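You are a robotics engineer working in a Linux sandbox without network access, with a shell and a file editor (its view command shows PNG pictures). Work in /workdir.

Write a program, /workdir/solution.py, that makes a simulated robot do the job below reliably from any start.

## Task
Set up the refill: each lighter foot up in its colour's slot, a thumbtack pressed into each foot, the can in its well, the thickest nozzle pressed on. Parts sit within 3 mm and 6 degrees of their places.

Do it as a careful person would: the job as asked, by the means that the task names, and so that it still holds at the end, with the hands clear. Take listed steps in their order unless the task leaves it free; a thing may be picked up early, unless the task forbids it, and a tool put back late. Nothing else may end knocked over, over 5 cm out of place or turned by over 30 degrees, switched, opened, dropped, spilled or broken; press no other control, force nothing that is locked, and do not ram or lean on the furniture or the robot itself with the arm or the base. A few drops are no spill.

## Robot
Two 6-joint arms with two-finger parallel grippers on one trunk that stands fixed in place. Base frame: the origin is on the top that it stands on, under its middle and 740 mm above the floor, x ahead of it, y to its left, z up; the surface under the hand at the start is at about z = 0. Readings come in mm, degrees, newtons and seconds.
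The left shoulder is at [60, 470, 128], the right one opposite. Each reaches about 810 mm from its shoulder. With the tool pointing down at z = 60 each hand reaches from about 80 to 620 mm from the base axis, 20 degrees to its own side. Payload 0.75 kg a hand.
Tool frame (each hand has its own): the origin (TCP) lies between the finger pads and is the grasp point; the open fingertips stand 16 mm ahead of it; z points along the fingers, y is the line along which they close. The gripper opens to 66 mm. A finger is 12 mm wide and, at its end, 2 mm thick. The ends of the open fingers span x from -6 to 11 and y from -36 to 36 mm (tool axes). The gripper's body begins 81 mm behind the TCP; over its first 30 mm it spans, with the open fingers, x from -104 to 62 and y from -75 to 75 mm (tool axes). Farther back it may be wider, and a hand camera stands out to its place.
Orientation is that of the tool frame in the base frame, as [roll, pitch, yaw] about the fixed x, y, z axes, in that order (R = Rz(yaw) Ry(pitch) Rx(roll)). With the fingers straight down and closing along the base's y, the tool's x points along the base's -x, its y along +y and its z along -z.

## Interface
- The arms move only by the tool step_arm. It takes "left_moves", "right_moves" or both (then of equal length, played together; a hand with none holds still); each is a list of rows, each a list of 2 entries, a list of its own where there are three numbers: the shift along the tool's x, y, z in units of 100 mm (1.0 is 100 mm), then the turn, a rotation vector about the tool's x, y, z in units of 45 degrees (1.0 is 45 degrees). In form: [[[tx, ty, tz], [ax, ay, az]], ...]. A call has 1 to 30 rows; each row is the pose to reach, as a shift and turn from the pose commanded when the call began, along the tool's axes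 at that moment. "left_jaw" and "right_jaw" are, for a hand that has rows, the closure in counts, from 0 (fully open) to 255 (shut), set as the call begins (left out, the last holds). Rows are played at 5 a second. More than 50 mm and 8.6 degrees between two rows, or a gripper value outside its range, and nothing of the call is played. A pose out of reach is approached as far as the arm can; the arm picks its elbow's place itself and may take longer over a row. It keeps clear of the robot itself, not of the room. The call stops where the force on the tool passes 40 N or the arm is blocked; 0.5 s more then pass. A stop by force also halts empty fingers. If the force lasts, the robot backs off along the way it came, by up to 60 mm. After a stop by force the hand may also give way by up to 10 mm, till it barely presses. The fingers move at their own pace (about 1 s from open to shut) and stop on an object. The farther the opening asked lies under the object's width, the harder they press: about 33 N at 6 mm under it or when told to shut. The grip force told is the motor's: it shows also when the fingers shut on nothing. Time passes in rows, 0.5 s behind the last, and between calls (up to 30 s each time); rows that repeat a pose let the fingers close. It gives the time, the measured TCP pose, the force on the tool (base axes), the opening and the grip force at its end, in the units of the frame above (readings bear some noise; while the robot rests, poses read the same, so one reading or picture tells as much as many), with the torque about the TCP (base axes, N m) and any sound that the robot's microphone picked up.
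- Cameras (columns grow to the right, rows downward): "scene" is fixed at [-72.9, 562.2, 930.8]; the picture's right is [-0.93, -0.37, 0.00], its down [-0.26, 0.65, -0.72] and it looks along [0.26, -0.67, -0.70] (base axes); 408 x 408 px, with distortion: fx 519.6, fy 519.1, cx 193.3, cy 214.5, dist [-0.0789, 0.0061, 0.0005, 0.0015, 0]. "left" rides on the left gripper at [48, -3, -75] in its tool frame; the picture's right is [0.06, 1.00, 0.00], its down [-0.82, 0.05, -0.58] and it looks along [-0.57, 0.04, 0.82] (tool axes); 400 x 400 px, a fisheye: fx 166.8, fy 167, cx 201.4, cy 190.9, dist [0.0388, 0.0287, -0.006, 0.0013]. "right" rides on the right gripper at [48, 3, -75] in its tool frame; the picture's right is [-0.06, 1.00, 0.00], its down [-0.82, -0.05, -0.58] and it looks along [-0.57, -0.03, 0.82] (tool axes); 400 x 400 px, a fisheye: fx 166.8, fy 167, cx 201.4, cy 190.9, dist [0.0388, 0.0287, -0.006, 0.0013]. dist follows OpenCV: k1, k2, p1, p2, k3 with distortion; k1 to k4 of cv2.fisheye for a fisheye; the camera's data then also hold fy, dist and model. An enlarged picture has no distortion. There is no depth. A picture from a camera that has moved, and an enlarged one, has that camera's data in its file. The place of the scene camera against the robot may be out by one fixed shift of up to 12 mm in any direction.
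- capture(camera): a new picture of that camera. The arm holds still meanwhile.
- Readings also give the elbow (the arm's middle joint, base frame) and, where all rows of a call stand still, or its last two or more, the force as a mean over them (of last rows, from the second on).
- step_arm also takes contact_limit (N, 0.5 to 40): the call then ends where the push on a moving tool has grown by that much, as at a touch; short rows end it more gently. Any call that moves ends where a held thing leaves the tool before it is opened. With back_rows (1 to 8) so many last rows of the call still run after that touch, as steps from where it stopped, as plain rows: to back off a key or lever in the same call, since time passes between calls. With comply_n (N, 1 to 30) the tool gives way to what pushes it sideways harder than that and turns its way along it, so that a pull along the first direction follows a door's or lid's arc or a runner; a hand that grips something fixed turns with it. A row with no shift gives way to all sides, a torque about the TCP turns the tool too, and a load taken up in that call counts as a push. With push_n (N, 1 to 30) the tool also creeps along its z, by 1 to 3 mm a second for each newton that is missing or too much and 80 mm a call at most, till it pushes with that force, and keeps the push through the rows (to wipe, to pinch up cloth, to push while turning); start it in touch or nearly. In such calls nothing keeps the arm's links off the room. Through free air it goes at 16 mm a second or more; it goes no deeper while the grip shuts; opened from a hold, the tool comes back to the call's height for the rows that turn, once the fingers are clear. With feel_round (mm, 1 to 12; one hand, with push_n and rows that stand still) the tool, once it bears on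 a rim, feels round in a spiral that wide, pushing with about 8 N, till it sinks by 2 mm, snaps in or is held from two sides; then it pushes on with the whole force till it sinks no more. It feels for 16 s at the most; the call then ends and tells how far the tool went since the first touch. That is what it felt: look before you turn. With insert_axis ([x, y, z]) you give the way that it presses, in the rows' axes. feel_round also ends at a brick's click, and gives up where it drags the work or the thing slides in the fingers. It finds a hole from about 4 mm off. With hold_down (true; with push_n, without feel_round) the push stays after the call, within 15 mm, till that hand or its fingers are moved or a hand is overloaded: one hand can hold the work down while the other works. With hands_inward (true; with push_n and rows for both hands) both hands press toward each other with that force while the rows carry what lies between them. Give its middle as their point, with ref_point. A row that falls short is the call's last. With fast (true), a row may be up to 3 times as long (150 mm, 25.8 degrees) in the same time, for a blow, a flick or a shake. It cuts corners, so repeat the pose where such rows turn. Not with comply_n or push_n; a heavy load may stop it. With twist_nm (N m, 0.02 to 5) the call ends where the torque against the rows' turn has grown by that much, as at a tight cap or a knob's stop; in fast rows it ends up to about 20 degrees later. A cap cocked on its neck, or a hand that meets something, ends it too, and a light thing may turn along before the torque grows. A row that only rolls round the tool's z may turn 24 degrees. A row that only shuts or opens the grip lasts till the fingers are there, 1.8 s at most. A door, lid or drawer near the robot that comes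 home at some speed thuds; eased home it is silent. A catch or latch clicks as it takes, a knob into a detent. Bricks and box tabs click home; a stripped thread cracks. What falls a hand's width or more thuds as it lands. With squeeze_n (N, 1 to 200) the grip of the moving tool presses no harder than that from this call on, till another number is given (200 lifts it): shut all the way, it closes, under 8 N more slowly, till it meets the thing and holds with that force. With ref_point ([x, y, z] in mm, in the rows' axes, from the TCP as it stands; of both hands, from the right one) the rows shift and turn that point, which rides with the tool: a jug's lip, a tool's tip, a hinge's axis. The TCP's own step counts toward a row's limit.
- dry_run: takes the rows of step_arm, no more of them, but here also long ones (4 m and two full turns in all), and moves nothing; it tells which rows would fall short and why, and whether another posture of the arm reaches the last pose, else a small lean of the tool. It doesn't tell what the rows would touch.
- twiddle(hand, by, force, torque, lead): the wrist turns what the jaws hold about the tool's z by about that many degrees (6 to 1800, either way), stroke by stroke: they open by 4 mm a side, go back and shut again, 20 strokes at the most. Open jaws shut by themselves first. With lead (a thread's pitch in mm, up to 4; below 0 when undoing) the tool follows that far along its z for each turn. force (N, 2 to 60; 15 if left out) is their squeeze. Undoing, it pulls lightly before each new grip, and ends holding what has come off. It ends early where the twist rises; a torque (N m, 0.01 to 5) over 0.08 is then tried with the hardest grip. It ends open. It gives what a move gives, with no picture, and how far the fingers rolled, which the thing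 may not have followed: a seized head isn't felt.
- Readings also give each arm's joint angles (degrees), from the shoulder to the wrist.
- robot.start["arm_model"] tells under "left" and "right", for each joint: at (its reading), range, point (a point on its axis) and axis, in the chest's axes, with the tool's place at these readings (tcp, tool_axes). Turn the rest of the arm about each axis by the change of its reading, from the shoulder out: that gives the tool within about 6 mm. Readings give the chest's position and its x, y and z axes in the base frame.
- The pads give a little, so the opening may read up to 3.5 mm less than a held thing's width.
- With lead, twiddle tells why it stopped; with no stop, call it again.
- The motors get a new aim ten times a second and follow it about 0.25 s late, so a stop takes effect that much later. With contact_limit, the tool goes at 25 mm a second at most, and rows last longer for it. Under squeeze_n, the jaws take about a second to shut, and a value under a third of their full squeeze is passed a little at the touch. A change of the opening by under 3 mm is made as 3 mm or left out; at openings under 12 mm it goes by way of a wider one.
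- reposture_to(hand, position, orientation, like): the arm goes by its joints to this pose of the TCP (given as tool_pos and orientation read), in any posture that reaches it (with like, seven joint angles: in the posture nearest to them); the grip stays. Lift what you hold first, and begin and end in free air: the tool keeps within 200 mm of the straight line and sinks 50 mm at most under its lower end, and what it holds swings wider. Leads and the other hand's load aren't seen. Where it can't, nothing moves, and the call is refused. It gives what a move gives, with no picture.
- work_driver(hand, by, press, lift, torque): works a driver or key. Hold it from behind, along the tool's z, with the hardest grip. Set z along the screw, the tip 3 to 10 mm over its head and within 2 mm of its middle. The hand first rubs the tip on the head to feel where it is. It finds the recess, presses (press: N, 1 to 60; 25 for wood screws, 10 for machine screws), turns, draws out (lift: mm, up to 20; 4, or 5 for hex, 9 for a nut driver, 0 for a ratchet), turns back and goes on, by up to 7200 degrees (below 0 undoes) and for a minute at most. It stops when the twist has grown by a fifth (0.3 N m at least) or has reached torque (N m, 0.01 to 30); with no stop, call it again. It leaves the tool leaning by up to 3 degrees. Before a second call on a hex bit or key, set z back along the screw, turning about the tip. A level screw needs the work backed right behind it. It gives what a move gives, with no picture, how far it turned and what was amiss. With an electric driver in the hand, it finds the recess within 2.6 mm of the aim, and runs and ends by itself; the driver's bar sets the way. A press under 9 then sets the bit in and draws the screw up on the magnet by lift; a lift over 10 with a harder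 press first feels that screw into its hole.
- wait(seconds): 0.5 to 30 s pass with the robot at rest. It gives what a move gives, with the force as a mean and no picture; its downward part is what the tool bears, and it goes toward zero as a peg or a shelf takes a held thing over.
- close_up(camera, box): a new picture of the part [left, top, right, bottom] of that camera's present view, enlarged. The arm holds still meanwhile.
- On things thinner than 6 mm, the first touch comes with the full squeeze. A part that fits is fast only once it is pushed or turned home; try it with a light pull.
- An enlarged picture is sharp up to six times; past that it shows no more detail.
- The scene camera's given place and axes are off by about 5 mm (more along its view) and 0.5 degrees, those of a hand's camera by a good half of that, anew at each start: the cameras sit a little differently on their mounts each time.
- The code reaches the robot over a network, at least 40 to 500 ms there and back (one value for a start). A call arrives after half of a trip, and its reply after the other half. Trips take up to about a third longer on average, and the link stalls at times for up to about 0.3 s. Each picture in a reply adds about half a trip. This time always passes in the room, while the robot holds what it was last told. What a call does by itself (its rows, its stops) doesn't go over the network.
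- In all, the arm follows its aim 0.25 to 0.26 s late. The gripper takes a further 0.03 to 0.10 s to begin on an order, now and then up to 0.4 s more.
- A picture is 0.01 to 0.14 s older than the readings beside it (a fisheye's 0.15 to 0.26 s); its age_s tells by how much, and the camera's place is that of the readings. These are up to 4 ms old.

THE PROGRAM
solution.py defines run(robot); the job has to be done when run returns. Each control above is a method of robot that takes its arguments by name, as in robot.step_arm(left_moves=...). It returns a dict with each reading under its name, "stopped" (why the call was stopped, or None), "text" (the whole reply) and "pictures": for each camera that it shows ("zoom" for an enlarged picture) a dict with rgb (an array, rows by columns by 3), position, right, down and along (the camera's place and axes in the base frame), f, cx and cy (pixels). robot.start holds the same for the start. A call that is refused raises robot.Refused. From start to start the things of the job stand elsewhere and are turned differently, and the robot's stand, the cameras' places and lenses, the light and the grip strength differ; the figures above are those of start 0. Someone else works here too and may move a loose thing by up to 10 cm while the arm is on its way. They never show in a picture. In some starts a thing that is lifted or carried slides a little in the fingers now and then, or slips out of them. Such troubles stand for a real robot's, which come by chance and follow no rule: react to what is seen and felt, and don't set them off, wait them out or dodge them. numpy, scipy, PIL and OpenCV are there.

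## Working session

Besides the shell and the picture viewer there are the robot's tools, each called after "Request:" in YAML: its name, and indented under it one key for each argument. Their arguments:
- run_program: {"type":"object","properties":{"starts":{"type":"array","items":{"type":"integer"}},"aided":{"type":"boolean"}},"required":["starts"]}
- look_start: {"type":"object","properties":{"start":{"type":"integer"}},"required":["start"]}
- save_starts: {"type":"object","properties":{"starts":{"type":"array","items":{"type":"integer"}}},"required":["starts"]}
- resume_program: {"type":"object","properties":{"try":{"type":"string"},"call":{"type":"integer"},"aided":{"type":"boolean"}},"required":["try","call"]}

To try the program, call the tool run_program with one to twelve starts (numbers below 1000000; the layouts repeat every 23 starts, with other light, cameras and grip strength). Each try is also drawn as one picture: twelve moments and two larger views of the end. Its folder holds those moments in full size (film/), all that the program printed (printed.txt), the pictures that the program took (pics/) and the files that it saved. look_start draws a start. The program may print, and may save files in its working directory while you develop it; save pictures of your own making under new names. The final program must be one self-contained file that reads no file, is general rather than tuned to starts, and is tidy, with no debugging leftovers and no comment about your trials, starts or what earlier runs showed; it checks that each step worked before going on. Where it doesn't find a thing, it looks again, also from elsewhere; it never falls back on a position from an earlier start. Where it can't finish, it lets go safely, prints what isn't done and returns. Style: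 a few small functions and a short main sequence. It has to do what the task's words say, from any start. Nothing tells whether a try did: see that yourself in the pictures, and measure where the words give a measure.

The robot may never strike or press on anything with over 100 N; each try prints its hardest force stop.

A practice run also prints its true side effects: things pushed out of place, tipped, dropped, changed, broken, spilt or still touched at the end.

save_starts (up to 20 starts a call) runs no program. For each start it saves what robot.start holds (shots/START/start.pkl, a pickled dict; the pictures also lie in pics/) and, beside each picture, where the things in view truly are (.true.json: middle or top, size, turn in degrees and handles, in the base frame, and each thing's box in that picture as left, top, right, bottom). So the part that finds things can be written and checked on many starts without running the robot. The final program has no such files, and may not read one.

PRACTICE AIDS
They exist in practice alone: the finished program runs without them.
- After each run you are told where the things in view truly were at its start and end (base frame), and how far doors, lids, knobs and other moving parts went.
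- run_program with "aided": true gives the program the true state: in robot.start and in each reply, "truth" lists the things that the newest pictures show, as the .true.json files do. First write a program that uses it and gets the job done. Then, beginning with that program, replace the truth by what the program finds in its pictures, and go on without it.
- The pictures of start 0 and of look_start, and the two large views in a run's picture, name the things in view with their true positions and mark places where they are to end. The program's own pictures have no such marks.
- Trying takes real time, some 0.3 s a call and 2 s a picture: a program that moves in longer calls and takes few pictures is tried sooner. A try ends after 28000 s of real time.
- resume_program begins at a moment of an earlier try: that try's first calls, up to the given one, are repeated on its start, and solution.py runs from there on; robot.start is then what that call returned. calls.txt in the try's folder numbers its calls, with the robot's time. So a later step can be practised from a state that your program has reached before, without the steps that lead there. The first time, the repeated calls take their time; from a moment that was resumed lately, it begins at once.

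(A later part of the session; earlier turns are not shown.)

Request:
run_program:
  starts: [52,53,54,78,56,80,81,82,83,84,85,86]

```text
start 52: the program ran to its end; ended at 3338 s after 1955 calls; force stops 0; side effects: none; picture: runs/046_start52/film.png
truly, at the start (base frame, mm): empty lighter middle [215.0, -393.0, 7.0], turned 9.0 degrees; empty lighter middle [431.0, -322.0, 7.0], turned -2.0 degrees; empty lighter middle [346.0, -437.0, 7.0], turned 24.0 degrees; small gas can middle [89.0, -34.0, 70.0], turned -150.0 degrees; thumbtack middle [413.0, 14.0, 4.0], turned -20.0 degrees; thumbtack middle [456.0, -115.0, 4.0], turned 86.0 degrees; thick adapter nozzle middle [243.0, 29.0, 6.0], turned -12.0 degrees; burner tube middle [335.0, 295.0, 104.0], turned -90.0 degrees; wind shield middle [335.0, 295.0, 109.0], turned -90.0 degrees; scrap tray middle [265.0, 455.0, 9.0], turned -90.0 degrees; bench burner middle [335.0, 295.0, 38.0], turned -90.0 degrees; thin adapter nozzle middle [245.0, -270.0, 20.0], turned -90.0 degrees; burner leaflet middle [614.0, 325.0, 133.0], turned -90.0 degrees; refill leaflet middle [594.0, -241.0, 133.0], turned -90.0 degrees; middling adapter nozzle middle [245.0, -190.0, 20.0], turned -90.0 degrees; sooty jet middle [295.0, 165.0, 21.0], turned -90.0 degrees
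truly, at the end (base frame, mm): empty lighter middle [361.0, -125.0, 47.0], turned 91.0 degrees; empty lighter middle [361.0, -175.0, 47.0], turned 92.0 degrees; empty lighter middle [361.0, -76.0, 47.0], turned 92.0 degrees; small gas can middle [355.0, -240.0, 76.0], turned -150.0 degrees; thumbtack middle [361.0, -76.0, 89.0], turned -164.0 degrees; thumbtack middle [361.0, -125.0, 89.0], turned 109.0 degrees; thumbtack middle [362.0, -175.0, 89.0], turned 11.0 degrees; thick adapter nozzle middle [355.0, -240.0, 146.0], turned -6.0 degrees; burner tube middle [335.0, 295.0, 104.0], turned -90.0 degrees; wind shield middle [335.0, 295.0, 109.0], turned -90.0 degrees; scrap tray middle [265.0, 455.0, 9.0], turned -90.0 degrees; bench burner middle [335.0, 295.0, 38.0], turned -90.0 degrees; burner leaflet middle [614.0, 325.0, 133.0], turned -90.0 degrees; refill leaflet middle [594.0, -241.0, 133.0], turned -90.0 degrees; sooty jet middle [295.0, 165.0, 21.0], turned -90.0 degrees; new jet middle [255.0, 165.0, 21.0], turned -90.0 degrees
truly, parts that move: light switch rocker turns from -7 (shut) to 7 (open) degrees: 7 at the start, 7 to 7 on the way, 7 at the end
Trouble: the right hand has lost its hold.
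Trouble: the right hand has lost its hold.
Trouble: the right hand has lost its hold.
The refill is set up.

start 53: the program ran to its end; ended at 2667 s after 1321 calls; force stops 0; side effects: none; picture: runs/046_start53/film.png
truly, at the start (base frame, mm): empty lighter middle [144.0, -311.0, 7.0], turned 7.0 degrees; empty lighter middle [284.0, -353.0, 7.0], turned -28.0 degrees; empty lighter middle [380.0, -365.0, 7.0], turned -11.0 degrees; small gas can middle [411.0, -127.0, 70.0], turned 45.0 degrees; thumbtack middle [151.0, -111.0, 4.0], turned -80.0 degrees; thumbtack middle [205.0, -366.0, 4.0], turned 37.0 degrees; thumbtack middle [293.0, -116.0, 4.0], turned -167.0 degrees; thick adapter nozzle middle [177.0, -200.0, 6.0], turned 50.0 degrees; burner tube middle [335.0, 295.0, 104.0], turned -90.0 degrees; wind shield middle [335.0, 295.0, 109.0], turned -90.0 degrees; scrap tray middle [265.0, 455.0, 9.0], turned -90.0 degrees; bench burner middle [335.0, 295.0, 38.0], turned -90.0 degrees; burner leaflet middle [614.0, 325.0, 133.0], turned -90.0 degrees; sooty jet middle [295.0, 165.0, 21.0], turned -90.0 degrees; new jet middle [255.0, 165.0, 21.0], turned -90.0 degrees; middling adapter nozzle middle [245.0, -190.0, 20.0], turned -90.0 degrees
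truly, at the end (base frame, mm): empty lighter middle [361.0, -125.0, 47.0], turned 90.0 degrees; empty lighter middle [361.0, -175.0, 47.0], turned 90.0 degrees; empty lighter middle [361.0, -75.0, 47.0], turned 90.0 degrees; small gas can middle [355.0, -240.0, 76.0], turned -45.0 degrees; thumbtack middle [361.0, -125.0, 89.0], turned 165.0 degrees; thumbtack middle [361.0, -175.0, 89.0], turned -165.0 degrees; thumbtack middle [361.0, -75.0, 89.0], turned -134.0 degrees; thick adapter nozzle middle [355.0, -240.0, 146.0], turned 51.0 degrees; burner tube middle [335.0, 295.0, 104.0], turned -90.0 degrees; wind shield middle [335.0, 295.0, 109.0], turned -90.0 degrees; scrap tray middle [265.0, 455.0, 9.0], turned -90.0 degrees; bench burner middle [335.0, 295.0, 38.0], turned -90.0 degrees; burner leaflet middle [614.0, 325.0, 133.0], turned -90.0 degrees; sooty jet middle [295.0, 165.0, 21.0], turned -90.0 degrees; new jet middle [255.0, 165.0, 21.0], turned -90.0 degrees
The refill is set up.

start 54: the program ran to its end; ended at 928 s after 1019 calls; force stops 0; side effects: rf can is still touched; picture: runs/046_start54/film.png
truly, at the start (base frame, mm): empty lighter middle [168.0, -326.0, 7.0], turned 16.0 degrees; empty lighter middle [256.0, -386.0, 7.0], turned -24.0 degrees; empty lighter middle [370.0, -418.0, 7.0], turned -21.0 degrees; small gas can middle [357.0, 91.0, 70.0], turned -80.0 degrees; burner tube middle [335.0, 295.0, 104.0], turned -90.0 degrees; wind shield middle [335.0, 295.0, 109.0], turned -90.0 degrees; scrap tray middle [265.0, 455.0, 9.0], turned -90.0 degrees; bench burner middle [335.0, 295.0, 38.0], turned -90.0 degrees; burner leaflet middle [614.0, 325.0, 133.0], turned -90.0 degrees; sooty jet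 middle [295.0, 165.0, 21.0], turned -90.0 degrees; refill leaflet middle [581.0, -311.0, 133.0], turned -92.0 degrees; new jet middle [255.0, 165.0, 21.0], turned -90.0 degrees
truly, at the end (base frame, mm): empty lighter middle [168.0, -326.0, 7.0], turned 16.0 degrees; empty lighter middle [256.0, -386.0, 7.0], turned -24.0 degrees; small gas can middle [349.0, 80.0, 106.0], turned -80.0 degrees; thumbtack middle [282.0, 1.0, 4.0], turned 52.0 degrees; sooty jet middle [295.0, 165.0, 21.0], turned -90.0 degrees; new jet middle [255.0, 165.0, 21.0], turned -90.0 degrees; burner tube middle [335.0, 295.0, 104.0], turned -90.0 degrees; wind shield middle [335.0, 295.0, 109.0], turned -90.0 degrees; bench burner middle [335.0, 295.0, 38.0], turned -90.0 degrees; scrap tray middle [265.0, 455.0, 9.0], turned -90.0 degrees; middling adapter nozzle middle [245.0, -190.0, 20.0], turned -90.0 degrees; burner leaflet middle [614.0, 325.0, 133.0], turned -90.0 degrees
truly, parts that move: light switch rocker turns from -7 (shut) to 7 (open) degrees: 7 at the start, 7 to 7 on the way, 7 at the end
265.   -6.  142.].
Trouble: the right hand has no free way to [-265.   -6.  142.].
Trouble: the right hand has no free way to [-265.   -6.  142.].
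Trouble: the right hand has no free way to [-265.   -6.  142.].
Trouble: the right hand has no free way to [-265.   -6.  142.].
Trouble: the right hand has no free way to [-265.   -6.  142.].
Trouble: the right hand has no free way to [-265.   -6.  142.].
Trouble: the right hand has no free way to [-265.   -6.  142.].
Trouble: the right hand has no free way to [-265.   -6.  142.].
Trouble: the right hand has no free way to [-265.   -6.  142.].
Trouble: the right hand has no free way to [-265.   -6.  142.].
Trouble: the right hand has no free way to [-265.   -6.  142.].
Trouble: the right hand has no free way to [-265.   -6.  142.].
Trouble: the right hand has no free way to [-265.   -6.  142.].
Trouble: the right hand has no free way to [-265.   -6.  142.].
Trouble: the right hand has no free way to [-265.   -6.  142.].
Trouble: the right hand has no free way to [-265.   -6.  142.].
Trouble: the right hand has no free way to [-265.   -6.  142.].
Trouble: the right hand has no free way to [-265.   -6.  142.].
Trouble: the right hand has no free way to [-265.   -6.  142.].
Trouble: the right hand has no free way to [-265.   -6.  142.].
Trouble: the right hand has no free way to [-265.   -6.  142.].
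Trouble: the right hand has no free way to [-265.   -6.  142.].
Trouble: the right hand has no free way to [-265.   -6.  142.].
Trouble: the right hand has no free way to [-265.   -6.  142.].
Trouble: the right hand has no free way to [-265.   -6.  142.].
Trouble: the right hand has no free way to [-265.   -6.  142.].
Trouble: the right hand has no free way to [-265.   -6.  142.].
Trouble: the right hand has no free way to [-265.   -6.  142.].
Trouble: the right hand has no free way to [-265.   -6.  142.].
Trouble: the right hand has no free way to [-265.   -6.  142.].
Trouble: the right hand has no free way to [-265.   -6.  142.].
Trouble: the right hand has no free way to [-265.   -6.  142.].
Trouble: the right hand has no free way to [-265.   -6.  142.].
Trouble: the right hand has no free way to [-265.   -6.  142.].
Trouble: the right hand has no free way to [-265.   -6.  142.].
Not done: the purple lighter, the yellow lighter, the red lighter, the green thumbtack on the purple lighter, the green thumbtack on the yellow lighter, the green thumbtack on the red lighter, the blue can, the black nozzle on the blue can.

start 78: the program ran to its end; ended at 3582 s after 1718 calls; force stops 1, the hardest at 48 N; side effects: none; picture: runs/046_start78/film.png
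truly, at the start (base frame, mm): empty lighter middle [80.0, -272.0, 7.0], turned 13.0 degrees; empty lighter middle [161.0, -356.0, 7.0], turned 2.0 degrees; empty lighter middle [249.0, -388.0, 7.0], turned -1.0 degrees; small gas can middle [125.0, -93.0, 70.0], turned -105.0 degrees; thumbtack middle [259.0, -9.0, 4.0], turned -161.0 degrees; thumbtack middle [263.0, -93.0, 4.0], turned 166.0 degrees; thumbtack middle [235.0, -210.0, 4.0], turned 63.0 degrees; burner tube middle [285.0, 295.0, 104.0], turned -90.0 degrees; wind shield middle [285.0, 295.0, 109.0], turned -90.0 degrees; burner leaflet middle [564.0, 325.0, 133.0], turned -90.0 degrees; bench burner middle [285.0, 295.0, 38.0], turned -90.0 degrees; scrap tray middle [215.0, 455.0, 9.0], turned -90.0 degrees; thin adapter nozzle middle [195.0, -270.0, 20.0], turned -90.0 degrees; refill leaflet middle [539.0, -194.0, 133.0], turned -89.0 degrees; middling adapter nozzle middle [195.0, -190.0, 20.0], turned -90.0 degrees; sooty jet middle [245.0, 165.0, 21.0], turned -90.0 degrees
truly, at the end (base frame, mm): empty lighter middle [311.0, -125.0, 47.0], turned 90.0 degrees; empty lighter middle [311.0, -175.0, 47.0], turned 90.0 degrees; empty lighter middle [311.0, -75.0, 47.0], turned 91.0 degrees; small gas can middle [305.0, -240.0, 76.0], turned -102.0 degrees; thumbtack middle [311.0, -175.0, 90.0], turned 166.0 degrees; thumbtack middle [311.0, -75.0, 90.0], turned 165.0 degrees; thumbtack middle [311.0, -125.0, 90.0], turned -162.0 degrees; thick adapter nozzle middle [305.0, -240.0, 146.0], turned -38.0 degrees; burner tube middle [285.0, 295.0, 104.0], turned -90.0 degrees; wind shield middle [285.0, 295.0, 109.0], turned -90.0 degrees; burner leaflet middle [564.0, 325.0, 133.0], turned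 -90.0 degrees; bench burner middle [285.0, 295.0, 38.0], turned -90.0 degrees; scrap tray middle [215.0, 455.0, 9.0], turned -90.0 degrees; thin adapter nozzle middle [195.0, -270.0, 20.0], turned -90.0 degrees; refill leaflet middle [539.0, -194.0, 133.0], turned -89.0 degrees; middling adapter nozzle middle [195.0, -190.0, 20.0], turned -90.0 degrees
Trouble: the left arm was stopped: stopped in row 5 (left hand): the force on the tool passed its limit at 48 N (the readings are from after the stop); the commanded pose is now the measured one.
Trouble: the black nozzle on the blue can isn't in the hand.
Trouble: the left hand has lost its hold.
The refill is set up.

start 56: the program ran to its end; ended at 4135 s after 1926 calls; force stops 0; side effects: none; picture: runs/046_start56/film.png
truly, at the start (base frame, mm): empty lighter middle [158.0, -277.0, 7.0], turned 24.0 degrees; empty lighter middle [296.0, -405.0, 7.0], turned 7.0 degrees; empty lighter middle [375.0, -430.0, 7.0], turned 2.0 degrees; small gas can middle [279.0, 35.0, 70.0], turned 125.0 degrees; thumbtack middle [352.0, 60.0, 4.0], turned 93.0 degrees; thumbtack middle [289.0, -336.0, 4.0], turned -149.0 degrees; thick adapter nozzle middle [160.0, -106.0, 6.0], turned 93.0 degrees; burner tube middle [335.0, 295.0, 104.0], turned -90.0 degrees; wind shield middle [335.0, 295.0, 109.0], turned -90.0 degrees; scrap tray middle [265.0, 455.0, 9.0], turned -90.0 degrees; bench burner middle [335.0, 295.0, 38.0], turned -90.0 degrees; burner leaflet middle [614.0, 325.0, 133.0], turned -90.0 degrees; middling adapter nozzle middle [245.0, -190.0, 20.0], turned -90.0 degrees; sooty jet middle [295.0, 165.0, 21.0], turned -90.0 degrees; new jet middle [255.0, 165.0, 21.0], turned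 -90.0 degrees; refill leaflet middle [597.0, -138.0, 133.0], turned -88.0 degrees
truly, at the end (base frame, mm): empty lighter middle [361.0, -126.0, 47.0], turned 90.0 degrees; empty lighter middle [361.0, -175.0, 47.0], turned 91.0 degrees; empty lighter middle [361.0, -74.0, 47.0], turned 90.0 degrees; small gas can middle [355.0, -240.0, 76.0], turned 122.0 degrees; thumbtack middle [361.0, -126.0, 89.0], turned 166.0 degrees; thumbtack middle [361.0, -175.0, 89.0], turned 156.0 degrees; thumbtack middle [361.0, -74.0, 89.0], turned -164.0 degrees; thick adapter nozzle middle [355.0, -240.0, 146.0], turned 124.0 degrees; burner tube middle [335.0, 295.0, 104.0], turned -90.0 degrees; wind shield middle [335.0, 295.0, 109.0], turned -90.0 degrees; scrap tray middle [265.0, 455.0, 9.0], turned -90.0 degrees; bench burner middle [335.0, 295.0, 38.0], turned -90.0 degrees; burner leaflet middle [614.0, 325.0, 133.0], turned -90.0 degrees; middling adapter nozzle middle [245.0, -190.0, 20.0], turned -90.0 degrees; sooty jet middle [295.0, 165.0, 21.0], turned -90.0 degrees; new jet middle [255.0, 165.0, 21.0], turned -90.0 degrees
truly, parts that move: light switch rocker turns from -7 (shut) to 7 (open) degrees: 7 at the start, 7 to 7 on the way, 7 at the end
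Trouble: the red lighter doesn't sit right.
Trouble: the red lighter doesn't sit right.
Trouble: the red lighter doesn't sit right.
Trouble: the red lighter doesn't sit right.
Trouble: the red lighter doesn't sit right.
Trouble: the red lighter doesn't sit right.
Not done: the red lighter, the green thumbtack on the red lighter.

start 80: the program ran to its end; ended at 3003 s after 1410 calls; force stops 0; side effects: none; picture: runs/046_start80/film.png
truly, at the start (base frame, mm): empty lighter middle [125.0, -335.0, 7.0], turned 9.0 degrees; empty lighter middle [280.0, -411.0, 7.0], turned 25.0 degrees; empty lighter middle [364.0, -424.0, 7.0], turned 30.0 degrees; small gas can middle [422.0, -250.0, 70.0], turned 87.0 degrees; thumbtack middle [397.0, 30.0, 4.0], turned 157.0 degrees; thumbtack middle [106.0, -161.0, 4.0], turned 167.0 degrees; thumbtack middle [243.0, 23.0, 4.0], turned -107.0 degrees; thick adapter nozzle middle [187.0, -280.0, 3.0], turned 56.0 degrees; burner tube middle [335.0, 295.0, 104.0], turned -90.0 degrees; wind shield middle [335.0, 295.0, 109.0], turned -90.0 degrees; scrap tray middle [265.0, 455.0, 9.0], turned -90.0 degrees; bench burner middle [335.0, 295.0, 38.0], turned -90.0 degrees; burner leaflet middle [614.0, 325.0, 133.0], turned -90.0 degrees; new jet middle [255.0, 165.0, 21.0], turned -90.0 degrees; middling adapter nozzle middle [245.0, -190.0, 20.0], turned -90.0 degrees; light switch rocker middle [736.0, -500.0, 453.0], turned to 7.0 degrees (shut -7.0, open 7.0)
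truly, at the end (base frame, mm): empty lighter middle [361.0, -125.0, 47.0], turned 91.0 degrees; empty lighter middle [361.0, -175.0, 47.0], turned 90.0 degrees; empty lighter middle [362.0, -75.0, 47.0], turned 90.0 degrees; small gas can middle [355.0, -239.0, 76.0], turned 86.0 degrees; thumbtack middle [361.0, -175.0, 89.0], turned 166.0 degrees; thumbtack middle [361.0, -125.0, 89.0], turned 131.0 degrees; thumbtack middle [361.0, -75.0, 89.0], turned -168.0 degrees; thick adapter nozzle middle [355.0, -239.0, 146.0], turned -96.0 degrees; burner tube middle [335.0, 295.0, 104.0], turned -90.0 degrees; wind shield middle [335.0, 295.0, 109.0], turned -90.0 degrees; scrap tray middle [265.0, 455.0, 9.0], turned -90.0 degrees; bench burner middle [335.0, 295.0, 38.0], turned -90.0 degrees; burner leaflet middle [614.0, 325.0, 133.0], turned -90.0 degrees; sooty jet middle [295.0, 165.0, 21.0], turned -90.0 degrees; new jet middle [255.0, 165.0, 21.0], turned -90.0 degrees; refill leaflet middle [621.0, -158.0, 133.0], turned -91.0 degrees
truly, parts that move: light switch rocker turns from -7 (shut) to 7 (open) degrees: 7 at the start, 7 to 7 on the way, 7 at the end
The refill is set up.

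start 81: the program ran to its end; ended at 3083 s after 1527 calls; force stops 0; side effects: none; picture: runs/046_start81/film.png
truly, at the start (base frame, mm): empty lighter middle [148.0, -308.0, 7.0], turned -32.0 degrees; empty lighter middle [328.0, -376.0, 7.0], turned -8.0 degrees; empty lighter middle [412.0, -407.0, 7.0], turned -21.0 degrees; small gas can middle [310.0, 42.0, 70.0], turned -66.0 degrees; thumbtack middle [224.0, 49.0, 4.0], turned 73.0 degrees; thumbtack middle [126.0, -165.0, 4.0], turned -104.0 degrees; thumbtack middle [149.0, -209.0, 4.0], turned 153.0 degrees; burner tube middle [335.0, 295.0, 104.0], turned -90.0 degrees; wind shield middle [335.0, 295.0, 109.0], turned -90.0 degrees; scrap tray middle [265.0, 455.0, 9.0], turned -90.0 degrees; bench burner middle [335.0, 295.0, 38.0], turned -90.0 degrees; burner leaflet middle [614.0, 325.0, 133.0], turned -90.0 degrees; sooty jet middle [295.0, 165.0, 21.0], turned -90.0 degrees; new jet middle [255.0, 165.0, 21.0], turned -90.0 degrees; refill leaflet middle [567.0, -207.0, 133.0], turned -88.0 degrees
truly, at the end (base frame, mm): empty lighter middle [361.0, -125.0, 47.0], turned 90.0 degrees; empty lighter middle [361.0, -175.0, 47.0], turned 90.0 degrees; empty lighter middle [361.0, -75.0, 47.0], turned 90.0 degrees; small gas can middle [355.0, -240.0, 76.0], turned -66.0 degrees; thumbtack middle [361.0, -125.0, 89.0], turned -166.0 degrees; thumbtack middle [361.0, -175.0, 90.0], turned -165.0 degrees; thumbtack middle [361.0, -75.0, 89.0], turned -16.0 degrees; thick adapter nozzle middle [355.0, -240.0, 146.0], turned 7.0 degrees; burner tube middle [335.0, 295.0, 104.0], turned -90.0 degrees; wind shield middle [335.0, 295.0, 109.0], turned -90.0 degrees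; scrap tray middle [265.0, 455.0, 9.0], turned -90.0 degrees; bench burner middle [335.0, 295.0, 38.0], turned -90.0 degrees; burner leaflet middle [614.0, 325.0, 133.0], turned -90.0 degrees; refill leaflet middle [567.0, -207.0, 133.0], turned -88.0 degrees; sooty jet middle [295.0, 165.0, 21.0], turned -90.0 degrees; new jet middle [255.0, 165.0, 21.0], turned -90.0 degrees
truly, parts that move: light switch rocker turns from -7 (shut) to 7 (open) degrees: 7 at the start, 7 to 7 on the way, 7 at the end
Trouble: the right hand has lost its hold.
The refill is set up.

start 82: the program ran to its end; ended at 2429 s after 1221 calls; force stops 0; side effects: none; picture: runs/046_start82/film.png
truly, at the start (base frame, mm): empty lighter middle [169.0, -374.0, 7.0], turned -5.0 degrees; empty lighter middle [231.0, -419.0, 7.0], turned 0.0 degrees; empty lighter middle [336.0, -413.0, 7.0], turned -1.0 degrees; small gas can middle [238.0, -58.0, 70.0], turned -72.0 degrees; thumbtack middle [267.0, 42.0, 4.0], turned 177.0 degrees; thick adapter nozzle middle [354.0, -97.0, 3.0], turned -128.0 degrees; burner tube middle [285.0, 295.0, 104.0], turned -90.0 degrees; wind shield middle [285.0, 295.0, 109.0], turned -90.0 degrees; burner leaflet middle [564.0, 325.0, 133.0], turned -90.0 degrees; bench burner middle [285.0, 295.0, 38.0], turned -90.0 degrees; refill leaflet middle [478.0, -248.0, 133.0], turned -92.0 degrees; scrap tray middle [215.0, 455.0, 9.0], turned -90.0 degrees; thin adapter nozzle middle [195.0, -270.0, 20.0], turned -90.0 degrees; middling adapter nozzle middle [195.0, -190.0, 20.0], turned -90.0 degrees; sooty jet middle [245.0, 165.0, 21.0], turned -90.0 degrees; light switch rocker middle [686.0, -500.0, 453.0], turned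 to 7.0 degrees (shut -7.0, open 7.0)
truly, at the end (base frame, mm): empty lighter middle [311.0, -125.0, 47.0], turned 93.0 degrees; empty lighter middle [311.0, -175.0, 47.0], turned 89.0 degrees; empty lighter middle [311.0, -75.0, 47.0], turned 89.0 degrees; small gas can middle [66.0, -165.0, 70.0], turned -28.0 degrees; thumbtack middle [267.0, 42.0, 4.0], turned 177.0 degrees; thumbtack middle [343.0, -322.0, 4.0], turned -27.0 degrees; thin adapter nozzle middle [195.0, -270.0, 20.0], turned -90.0 degrees; refill leaflet middle [478.0, -248.0, 133.0], turned -92.0 degrees; burner tube middle [285.0, 295.0, 104.0], turned -90.0 degrees; wind shield middle [285.0, 295.0, 109.0], turned -90.0 degrees; sooty jet middle [245.0, 165.0, 21.0], turned -90.0 degrees; new jet middle [205.0, 165.0, 21.0], turned -90.0 degrees; burner leaflet middle [564.0, 325.0, 133.0], turned -90.0 degrees; bench burner middle [285.0, 295.0, 38.0], turned -90.0 degrees; scrap tray middle [215.0, 455.0, 9.0], turned -90.0 degrees
truly, parts that move: light switch rocker turns from -7 (shut) to 7 (open) degrees: 7 at the start, 7 to 7 on the way, 7 at the end
.
Trouble: the right hand has no free way to [-90. -60. 220.].
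Trouble: the right hand has no free way to [-90. -60. 220.].
Trouble: the right hand has no free way to [-90. -60. 220.].
Trouble: the right hand has no free way to [-90. -60. 220.].
Trouble: the right hand has no free way to [-90. -60. 220.].
Trouble: the right hand has no free way to [-90. -60. 220.].
Trouble: the right hand has no free way to [-90. -60. 220.].
Trouble: the right hand has no free way to [-90. -60. 220.].
Trouble: the right hand has no free way to [-90. -60. 220.].
Trouble: the right hand has no free way to [-90. -60. 220.].
Trouble: the right hand has no free way to [-90. -60. 220.].
Trouble: the right hand has no free way to [-90. -60. 220.].
Trouble: the right hand has no free way to [-90. -60. 220.].
Trouble: the right hand has no free way to [-90. -60. 220.].
Trouble: the right hand has no free way to [-90. -60. 220.].
Trouble: the right hand has no free way to [-90. -60. 220.].
Trouble: the right hand has no free way to [-90. -60. 220.].
Trouble: the right hand has no free way to [-90. -60. 220.].
Trouble: the right hand has no free way to [-90. -60. 220.].
Trouble: the right hand has no free way to [-90. -60. 220.].
Trouble: the right hand has no free way to [-90. -60. 220.].
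Trouble: the right hand has no free way to [-90. -60. 220.].
Trouble: the right hand has no free way to [-90. -60. 220.].
Trouble: the right hand has no free way to [-90. -60. 220.].
Trouble: the right hand has no free way to [-90. -60. 220.].
Trouble: the right hand has no free way to [-90. -60. 220.].
Trouble: the right hand has no free way to [-90. -60. 220.].
Trouble: the right hand has no free way to [-90. -60. 220.].
Trouble: the right hand has no free way to [-90. -60. 220.].
Trouble: the right hand has no free way to [-90. -60. 220.].
Trouble: the right hand has no free way to [-90. -60. 220.].
Trouble: the right hand has no free way to [-90. -60. 220.].
Trouble: the right hand has no free way to [-90. -60. 220.].
Trouble: the right hand has no free way to [-90. -60. 220.].
Trouble: the right hand has no free way to [-90. -60. 220.].
Trouble: the right hand has no free way to [-90. -60. 220.].
Trouble: the right hand has no free way to [-90. -60. 220.].
Not done: the purple lighter, the yellow lighter, the red lighter, the green thumbtack on the purple lighter, the green thumbtack on the yellow lighter, the green thumbtack on the red lighter, the blue can, the black nozzle on the blue can.

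start 83: the program ran to its end; ended at 120 s after 58 calls; force stops 0; side effects: none; picture: runs/046_start83/film.png
truly, at the start (base frame, mm): empty lighter middle [169.0, -321.0, 7.0], turned 27.0 degrees; empty lighter middle [311.0, -354.0, 7.0], turned 5.0 degrees; empty lighter middle [363.0, -421.0, 7.0], turned 4.0 degrees; small gas can middle [177.0, -142.0, 70.0], turned -122.0 degrees; thumbtack middle [123.0, -15.0, 4.0], turned -94.0 degrees; thumbtack middle [177.0, 24.0, 4.0], turned -151.0 degrees; thick adapter nozzle middle [194.0, -226.0, 6.0], turned 64.0 degrees; sooty jet middle [295.0, 165.0, 21.0], turned -90.0 degrees; new jet middle [255.0, 165.0, 21.0], turned -90.0 degrees; middling adapter nozzle middle [245.0, -190.0, 20.0], turned -90.0 degrees; refill leaflet middle [531.0, -179.0, 133.0], turned -87.0 degrees; burner tube middle [335.0, 295.0, 104.0], turned -90.0 degrees; wind shield middle [335.0, 295.0, 109.0], turned -90.0 degrees; thin adapter nozzle middle [245.0, -270.0, 20.0], turned -90.0 degrees; bench burner middle [335.0, 295.0, 38.0], turned -90.0 degrees
truly, at the end (base frame, mm): empty lighter middle [169.0, -321.0, 7.0], turned 27.0 degrees; empty lighter middle [311.0, -354.0, 7.0], turned 5.0 degrees; empty lighter middle [363.0, -421.0, 7.0], turned 4.0 degrees; small gas can middle [177.0, -142.0, 70.0], turned -122.0 degrees; thumbtack middle [123.0, -15.0, 4.0], turned -94.0 degrees; thumbtack middle [177.0, 24.0, 4.0], turned -151.0 degrees; thumbtack middle [340.0, 16.0, 4.0], turned 32.0 degrees; thick adapter nozzle middle [194.0, -226.0, 6.0], turned 64.0 degrees; middling adapter nozzle middle [245.0, -190.0, 20.0], turned -90.0 degrees; thin adapter nozzle middle [245.0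, -270.0, 20.0], turned -90.0 degrees; new jet middle [255.0, 165.0, 21.0], turned -90.0 degrees; refill leaflet middle [531.0, -179.0, 133.0], turned -87.0 degrees; sooty jet middle [295.0, 165.0, 21.0], turned -90.0 degrees; burner tube middle [335.0, 295.0, 104.0], turned -90.0 degrees; wind shield middle [335.0, 295.0, 109.0], turned -90.0 degrees; bench burner middle [335.0, 295.0, 38.0], turned -90.0 degrees
Trouble: the left arm was stopped: stopped in row 20 (left hand): the arm was blocked; the commanded pose is now the measured one.
Trouble: row 1 steps farther than a row can; nothing moved.
Not done: the red lighter, the yellow lighter, the purple lighter, the green thumbtack on the red lighter, the green thumbtack on the yellow lighter, the green thumbtack on the purple lighter, the blue can, the black nozzle on the blue can.

start 84: the program ran to its end; ended at 2659 s after 1463 calls; force stops 0; side effects: none; picture: runs/046_start84/film.png
truly, at the start (base frame, mm): empty lighter middle [235.0, -390.0, 7.0], turned 40.0 degrees; empty lighter middle [331.0, -402.0, 7.0], turned -7.0 degrees; empty lighter middle [419.0, -368.0, 7.0], turned 6.0 degrees; small gas can middle [307.0, 53.0, 70.0], turned 158.0 degrees; thumbtack middle [209.0, 15.0, 4.0], turned -129.0 degrees; thumbtack middle [281.0, -282.0, 4.0], turned 167.0 degrees; thumbtack middle [410.0, -290.0, 4.0], turned -124.0 degrees; sooty jet middle [295.0, 165.0, 21.0], turned -90.0 degrees; new jet middle [255.0, 165.0, 21.0], turned -90.0 degrees; middling adapter nozzle middle [245.0, -190.0, 20.0], turned -90.0 degrees; thin adapter nozzle middle [245.0, -270.0, 20.0], turned -90.0 degrees; burner tube middle [335.0, 295.0, 104.0], turned -90.0 degrees;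 wind shield middle [335.0, 295.0, 109.0], turned -90.0 degrees; refill leaflet middle [589.0, -151.0, 133.0], turned -80.0 degrees; bench burner middle [335.0, 295.0, 38.0], turned -90.0 degrees
truly, at the end (base frame, mm): empty lighter middle [362.0, -125.0, 47.0], turned 90.0 degrees; empty lighter middle [362.0, -174.0, 47.0], turned 90.0 degrees; empty lighter middle [361.0, -75.0, 47.0], turned 91.0 degrees; small gas can middle [355.0, -239.0, 76.0], turned 157.0 degrees; thumbtack middle [362.0, -174.0, 89.0], turned -136.0 degrees; thumbtack middle [361.0, -125.0, 89.0], turned 164.0 degrees; thumbtack middle [361.0, -75.0, 90.0], turned 164.0 degrees; thick adapter nozzle middle [355.0, -239.0, 146.0], turned 158.0 degrees; burner tube middle [335.0, 295.0, 104.0], turned -90.0 degrees; wind shield middle [335.0, 295.0, 109.0], turned -90.0 degrees; scrap tray middle [265.0, 455.0, 9.0], turned -90.0 degrees; bench burner middle [335.0, 295.0, 38.0], turned -90.0 degrees; burner leaflet middle [614.0, 325.0, 133.0], turned -90.0 degrees; thin adapter nozzle middle [245.0, -270.0, 20.0], turned -90.0 degrees; middling adapter nozzle middle [245.0, -190.0, 20.0], turned -90.0 degrees; sooty jet middle [295.0, 165.0, 21.0], turned -90.0 degrees
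The refill is set up.

start 85: the program ran to its end; ended at 2504 s after 1409 calls; force stops 0; side effects: none; picture: runs/046_start85/film.png
truly, at the start (base frame, mm): empty lighter middle [124.0, -293.0, 7.0], turned 2.0 degrees; empty lighter middle [184.0, -333.0, 7.0], turned 10.0 degrees; empty lighter middle [311.0, -345.0, 7.0], turned 33.0 degrees; small gas can middle [295.0, -203.0, 70.0], turned -35.0 degrees; thumbtack middle [428.0, 22.0, 4.0], turned 152.0 degrees; thumbtack middle [193.0, 59.0, 4.0], turned 154.0 degrees; burner tube middle [335.0, 295.0, 104.0], turned -90.0 degrees; wind shield middle [335.0, 295.0, 109.0], turned -90.0 degrees; scrap tray middle [265.0, 455.0, 9.0], turned -90.0 degrees; bench burner middle [335.0, 295.0, 38.0], turned -90.0 degrees; burner leaflet middle [614.0, 325.0, 133.0], turned -90.0 degrees; sooty jet middle [295.0, 165.0, 21.0], turned -90.0 degrees; new jet middle [255.0, 165.0, 21.0], turned -90.0 degrees; refill leaflet middle [588.0, -193.0, 133.0], turned -92.0 degrees; light switch rocker middle [736.0, -500.0, 453.0], turned to 7.0 degrees (shut -7.0, open 7.0)
truly, at the end (base frame, mm): empty lighter middle [361.0, -125.0, 47.0], turned 90.0 degrees; empty lighter middle [361.0, -175.0, 47.0], turned 90.0 degrees; empty lighter middle [361.0, -75.0, 47.0], turned 90.0 degrees; small gas can middle [355.0, -240.0, 76.0], turned -35.0 degrees; thumbtack middle [361.0, -75.0, 89.0], turned -174.0 degrees; thumbtack middle [361.0, -175.0, 90.0], turned 169.0 degrees; thumbtack middle [361.0, -125.0, 89.0], turned 135.0 degrees; thick adapter nozzle middle [355.0, -240.0, 146.0], turned 9.0 degrees; burner tube middle [335.0, 295.0, 104.0], turned -90.0 degrees; wind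 shield middle [335.0, 295.0, 109.0], turned -90.0 degrees; scrap tray middle [265.0, 455.0, 9.0], turned -90.0 degrees; bench burner middle [335.0, 295.0, 38.0], turned -90.0 degrees; burner leaflet middle [614.0, 325.0, 133.0], turned -90.0 degrees; sooty jet middle [295.0, 165.0, 21.0], turned -90.0 degrees; refill leaflet middle [588.0, -193.0, 133.0], turned -92.0 degrees; new jet middle [255.0, 165.0, 21.0], turned -90.0 degrees
truly, parts that move: light switch rocker turns from -7 (shut) to 7 (open) degrees: 7 at the start, 7 to 7 on the way, 7 at the end
The refill is set up.

start 86: the program ran to its end; ended at 2513 s after 1412 calls; force stops 0; side effects: none; picture: runs/046_start86/film.png
truly, at the start (base frame, mm): empty lighter middle [129.0, -325.0, 7.0], turned 6.0 degrees; empty lighter middle [324.0, -452.0, 7.0], turned 22.0 degrees; empty lighter middle [392.0, -423.0, 7.0], turned -5.0 degrees; small gas can middle [292.0, -125.0, 70.0], turned -140.0 degrees; thumbtack middle [283.0, -296.0, 4.0], turned -172.0 degrees; thumbtack middle [273.0, -197.0, 4.0], turned 136.0 degrees; thumbtack middle [287.0, 37.0, 4.0], turned -67.0 degrees; thick adapter nozzle middle [242.0, -57.0, 3.0], turned -85.0 degrees; scrap tray middle [265.0, 405.0, 9.0], turned -90.0 degrees; burner tube middle [335.0, 245.0, 104.0], turned -90.0 degrees; wind shield middle [335.0, 245.0, 109.0], turned -90.0 degrees; bench burner middle [335.0, 245.0, 38.0], turned -90.0 degrees; burner leaflet middle [614.0, 275.0, 133.0], turned -90.0 degrees; refill leaflet middle [556.0, -320.0, 133.0], turned -81.0 degrees; light switch rocker middle [736.0, -550.0, 453.0], turned to 7.0 degrees (shut -7.0, open 7.0); middling adapter nozzle middle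 [245.0, -240.0, 20.0], turned -90.0 degrees
truly, at the end (base frame, mm): empty lighter middle [361.0, -175.0, 47.0], turned 91.0 degrees; empty lighter middle [361.0, -225.0, 47.0], turned 90.0 degrees; empty lighter middle [362.0, -124.0, 47.0], turned 90.0 degrees; small gas can middle [356.0, -290.0, 76.0], turned -140.0 degrees; thumbtack middle [362.0, -124.0, 89.0], turned 165.0 degrees; thumbtack middle [361.0, -175.0, 89.0], turned 133.0 degrees; thumbtack middle [361.0, -225.0, 89.0], turned 165.0 degrees; thick adapter nozzle middle [356.0, -290.0, 146.0], turned -141.0 degrees; burner tube middle [335.0, 245.0, 104.0], turned -90.0 degrees; wind shield middle [335.0, 245.0, 109.0], turned -90.0 degrees; scrap tray middle [265.0, 405.0, 9.0], turned -90.0 degrees; bench burner middle [335.0, 245.0, 38.0], turned -90.0 degrees; burner leaflet middle [614.0, 275.0, 133.0], turned -90.0 degrees; refill leaflet middle [556.0, -320.0, 133.0], turned -81.0 degrees; sooty jet middle [295.0, 115.0, 21.0], turned -90.0 degrees; new jet middle [255.0, 115.0, 21.0], turned -90.0 degrees
truly, parts that move: light switch rocker turns from -7 (shut) to 7 (open) degrees: 7 at the start, 7 to 7 on the way, 7 at the end
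The refill is set up.
```

```bash
cd /workdir && for s in 83 54 82 56; do echo "== $s"; uniq -c runs/046_start$s/printed.txt | cut -c1-220 | head -12; done; tail -22 runs/046_start83/calls.txt | tr '\n' ';'; ls runs/046_start83/film runs/046_start83/pics | tr '\n' ' '
```

```text
== 83
      1 Trouble: the left arm was stopped: stopped in row 20 (left hand): the arm was blocked; the commanded pose is now the measured one.
      1 Trouble: row 1 steps farther than a row can; nothing moved.
      1 Not done: the red lighter, the yellow lighter, the purple lighter, the green thumbtack on the red lighter, the green thumbtack on the yellow lighter, the green thumbtack on the purple lighter, the blue can, the b
== 54
    285 Trouble: the right hand has no free way to [-265.   -6.  142.].
      1 Not done: the purple lighter, the yellow lighter, the red lighter, the green thumbtack on the purple lighter, the green thumbtack on the yellow lighter, the green thumbtack on the red lighter, the blue can, the b
== 82
      1 Trouble: the black nozzle on the blue can isn't in the hand.
      1 Trouble: the purple lighter isn't in the hand.
      1 Trouble: the yellow lighter isn't in the hand.
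      1 Trouble: row 1 steps farther than a row can; nothing moved.
     42 Trouble: the right hand has no free way to [-90. -60. 220.].
      1 Not done: the purple lighter, the yellow lighter, the red lighter, the green thumbtack on the purple lighter, the green thumbtack on the yellow lighter, the green thumbtack on the red lighter, the blue can, the b
== 56
      6 Trouble: the red lighter doesn't sit right.
      1 Not done: the red lighter, the green thumbtack on the red lighter.
36 74.5 s step_arm;37 76.2 s wait;38 76.6 s close_up;39 81.0 s step_arm;40 82.9 s wait;41 83.4 s close_up;42 86.4 s step_arm;43 88.2 s wait;44 88.5 s close_up;45 93.1 s step_arm;46 98.2 s step_arm;47 100.0 s wait;48 100.3 s close_up;49 104.7 s step_arm;50 106.5 s wait;51 106.8 s close_up;52 112.9 s step_arm;53 114.2 s wait;54 115.5 s wait;55 116.8 s step_arm;56 118.5 s wait;57 119.8 s wait;runs/046_start83/film: 00_0s.png 01_14s.png 02_20s.png 03_32s.png 04_46s.png 05_60s.png 06_68s.png 07_81s.png 08_93s.png 09_105s.png 10_113s.png 11_120s.png  runs/046_start83/pics: 000_left.json 000_left.png 000_right.json 000_right.png 000_scene.json 000_scene.png 008_zoom.json 008_zoom.png 012_zoom.json 012_zoom.png 016_zoom.json 016_zoom.png 020_zoom.json 020_zoom.png 024_zoom.json 024_zoom.png 028_zoom.json 028_zoom.png 032_zoom.json 032_zoom.png 036_zoom.json 036_zoom.png 041_zoom.json 041_zoom.png 045_zoom.json 045_zoom.png 049_zoom.json 049_zoom.png 053_zoom.json 053_zoom.png 057_zoom.json 057_zoom.png 063_zoom.json 063_zoom.png 067_zoom.json 067_zoom.png 
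```

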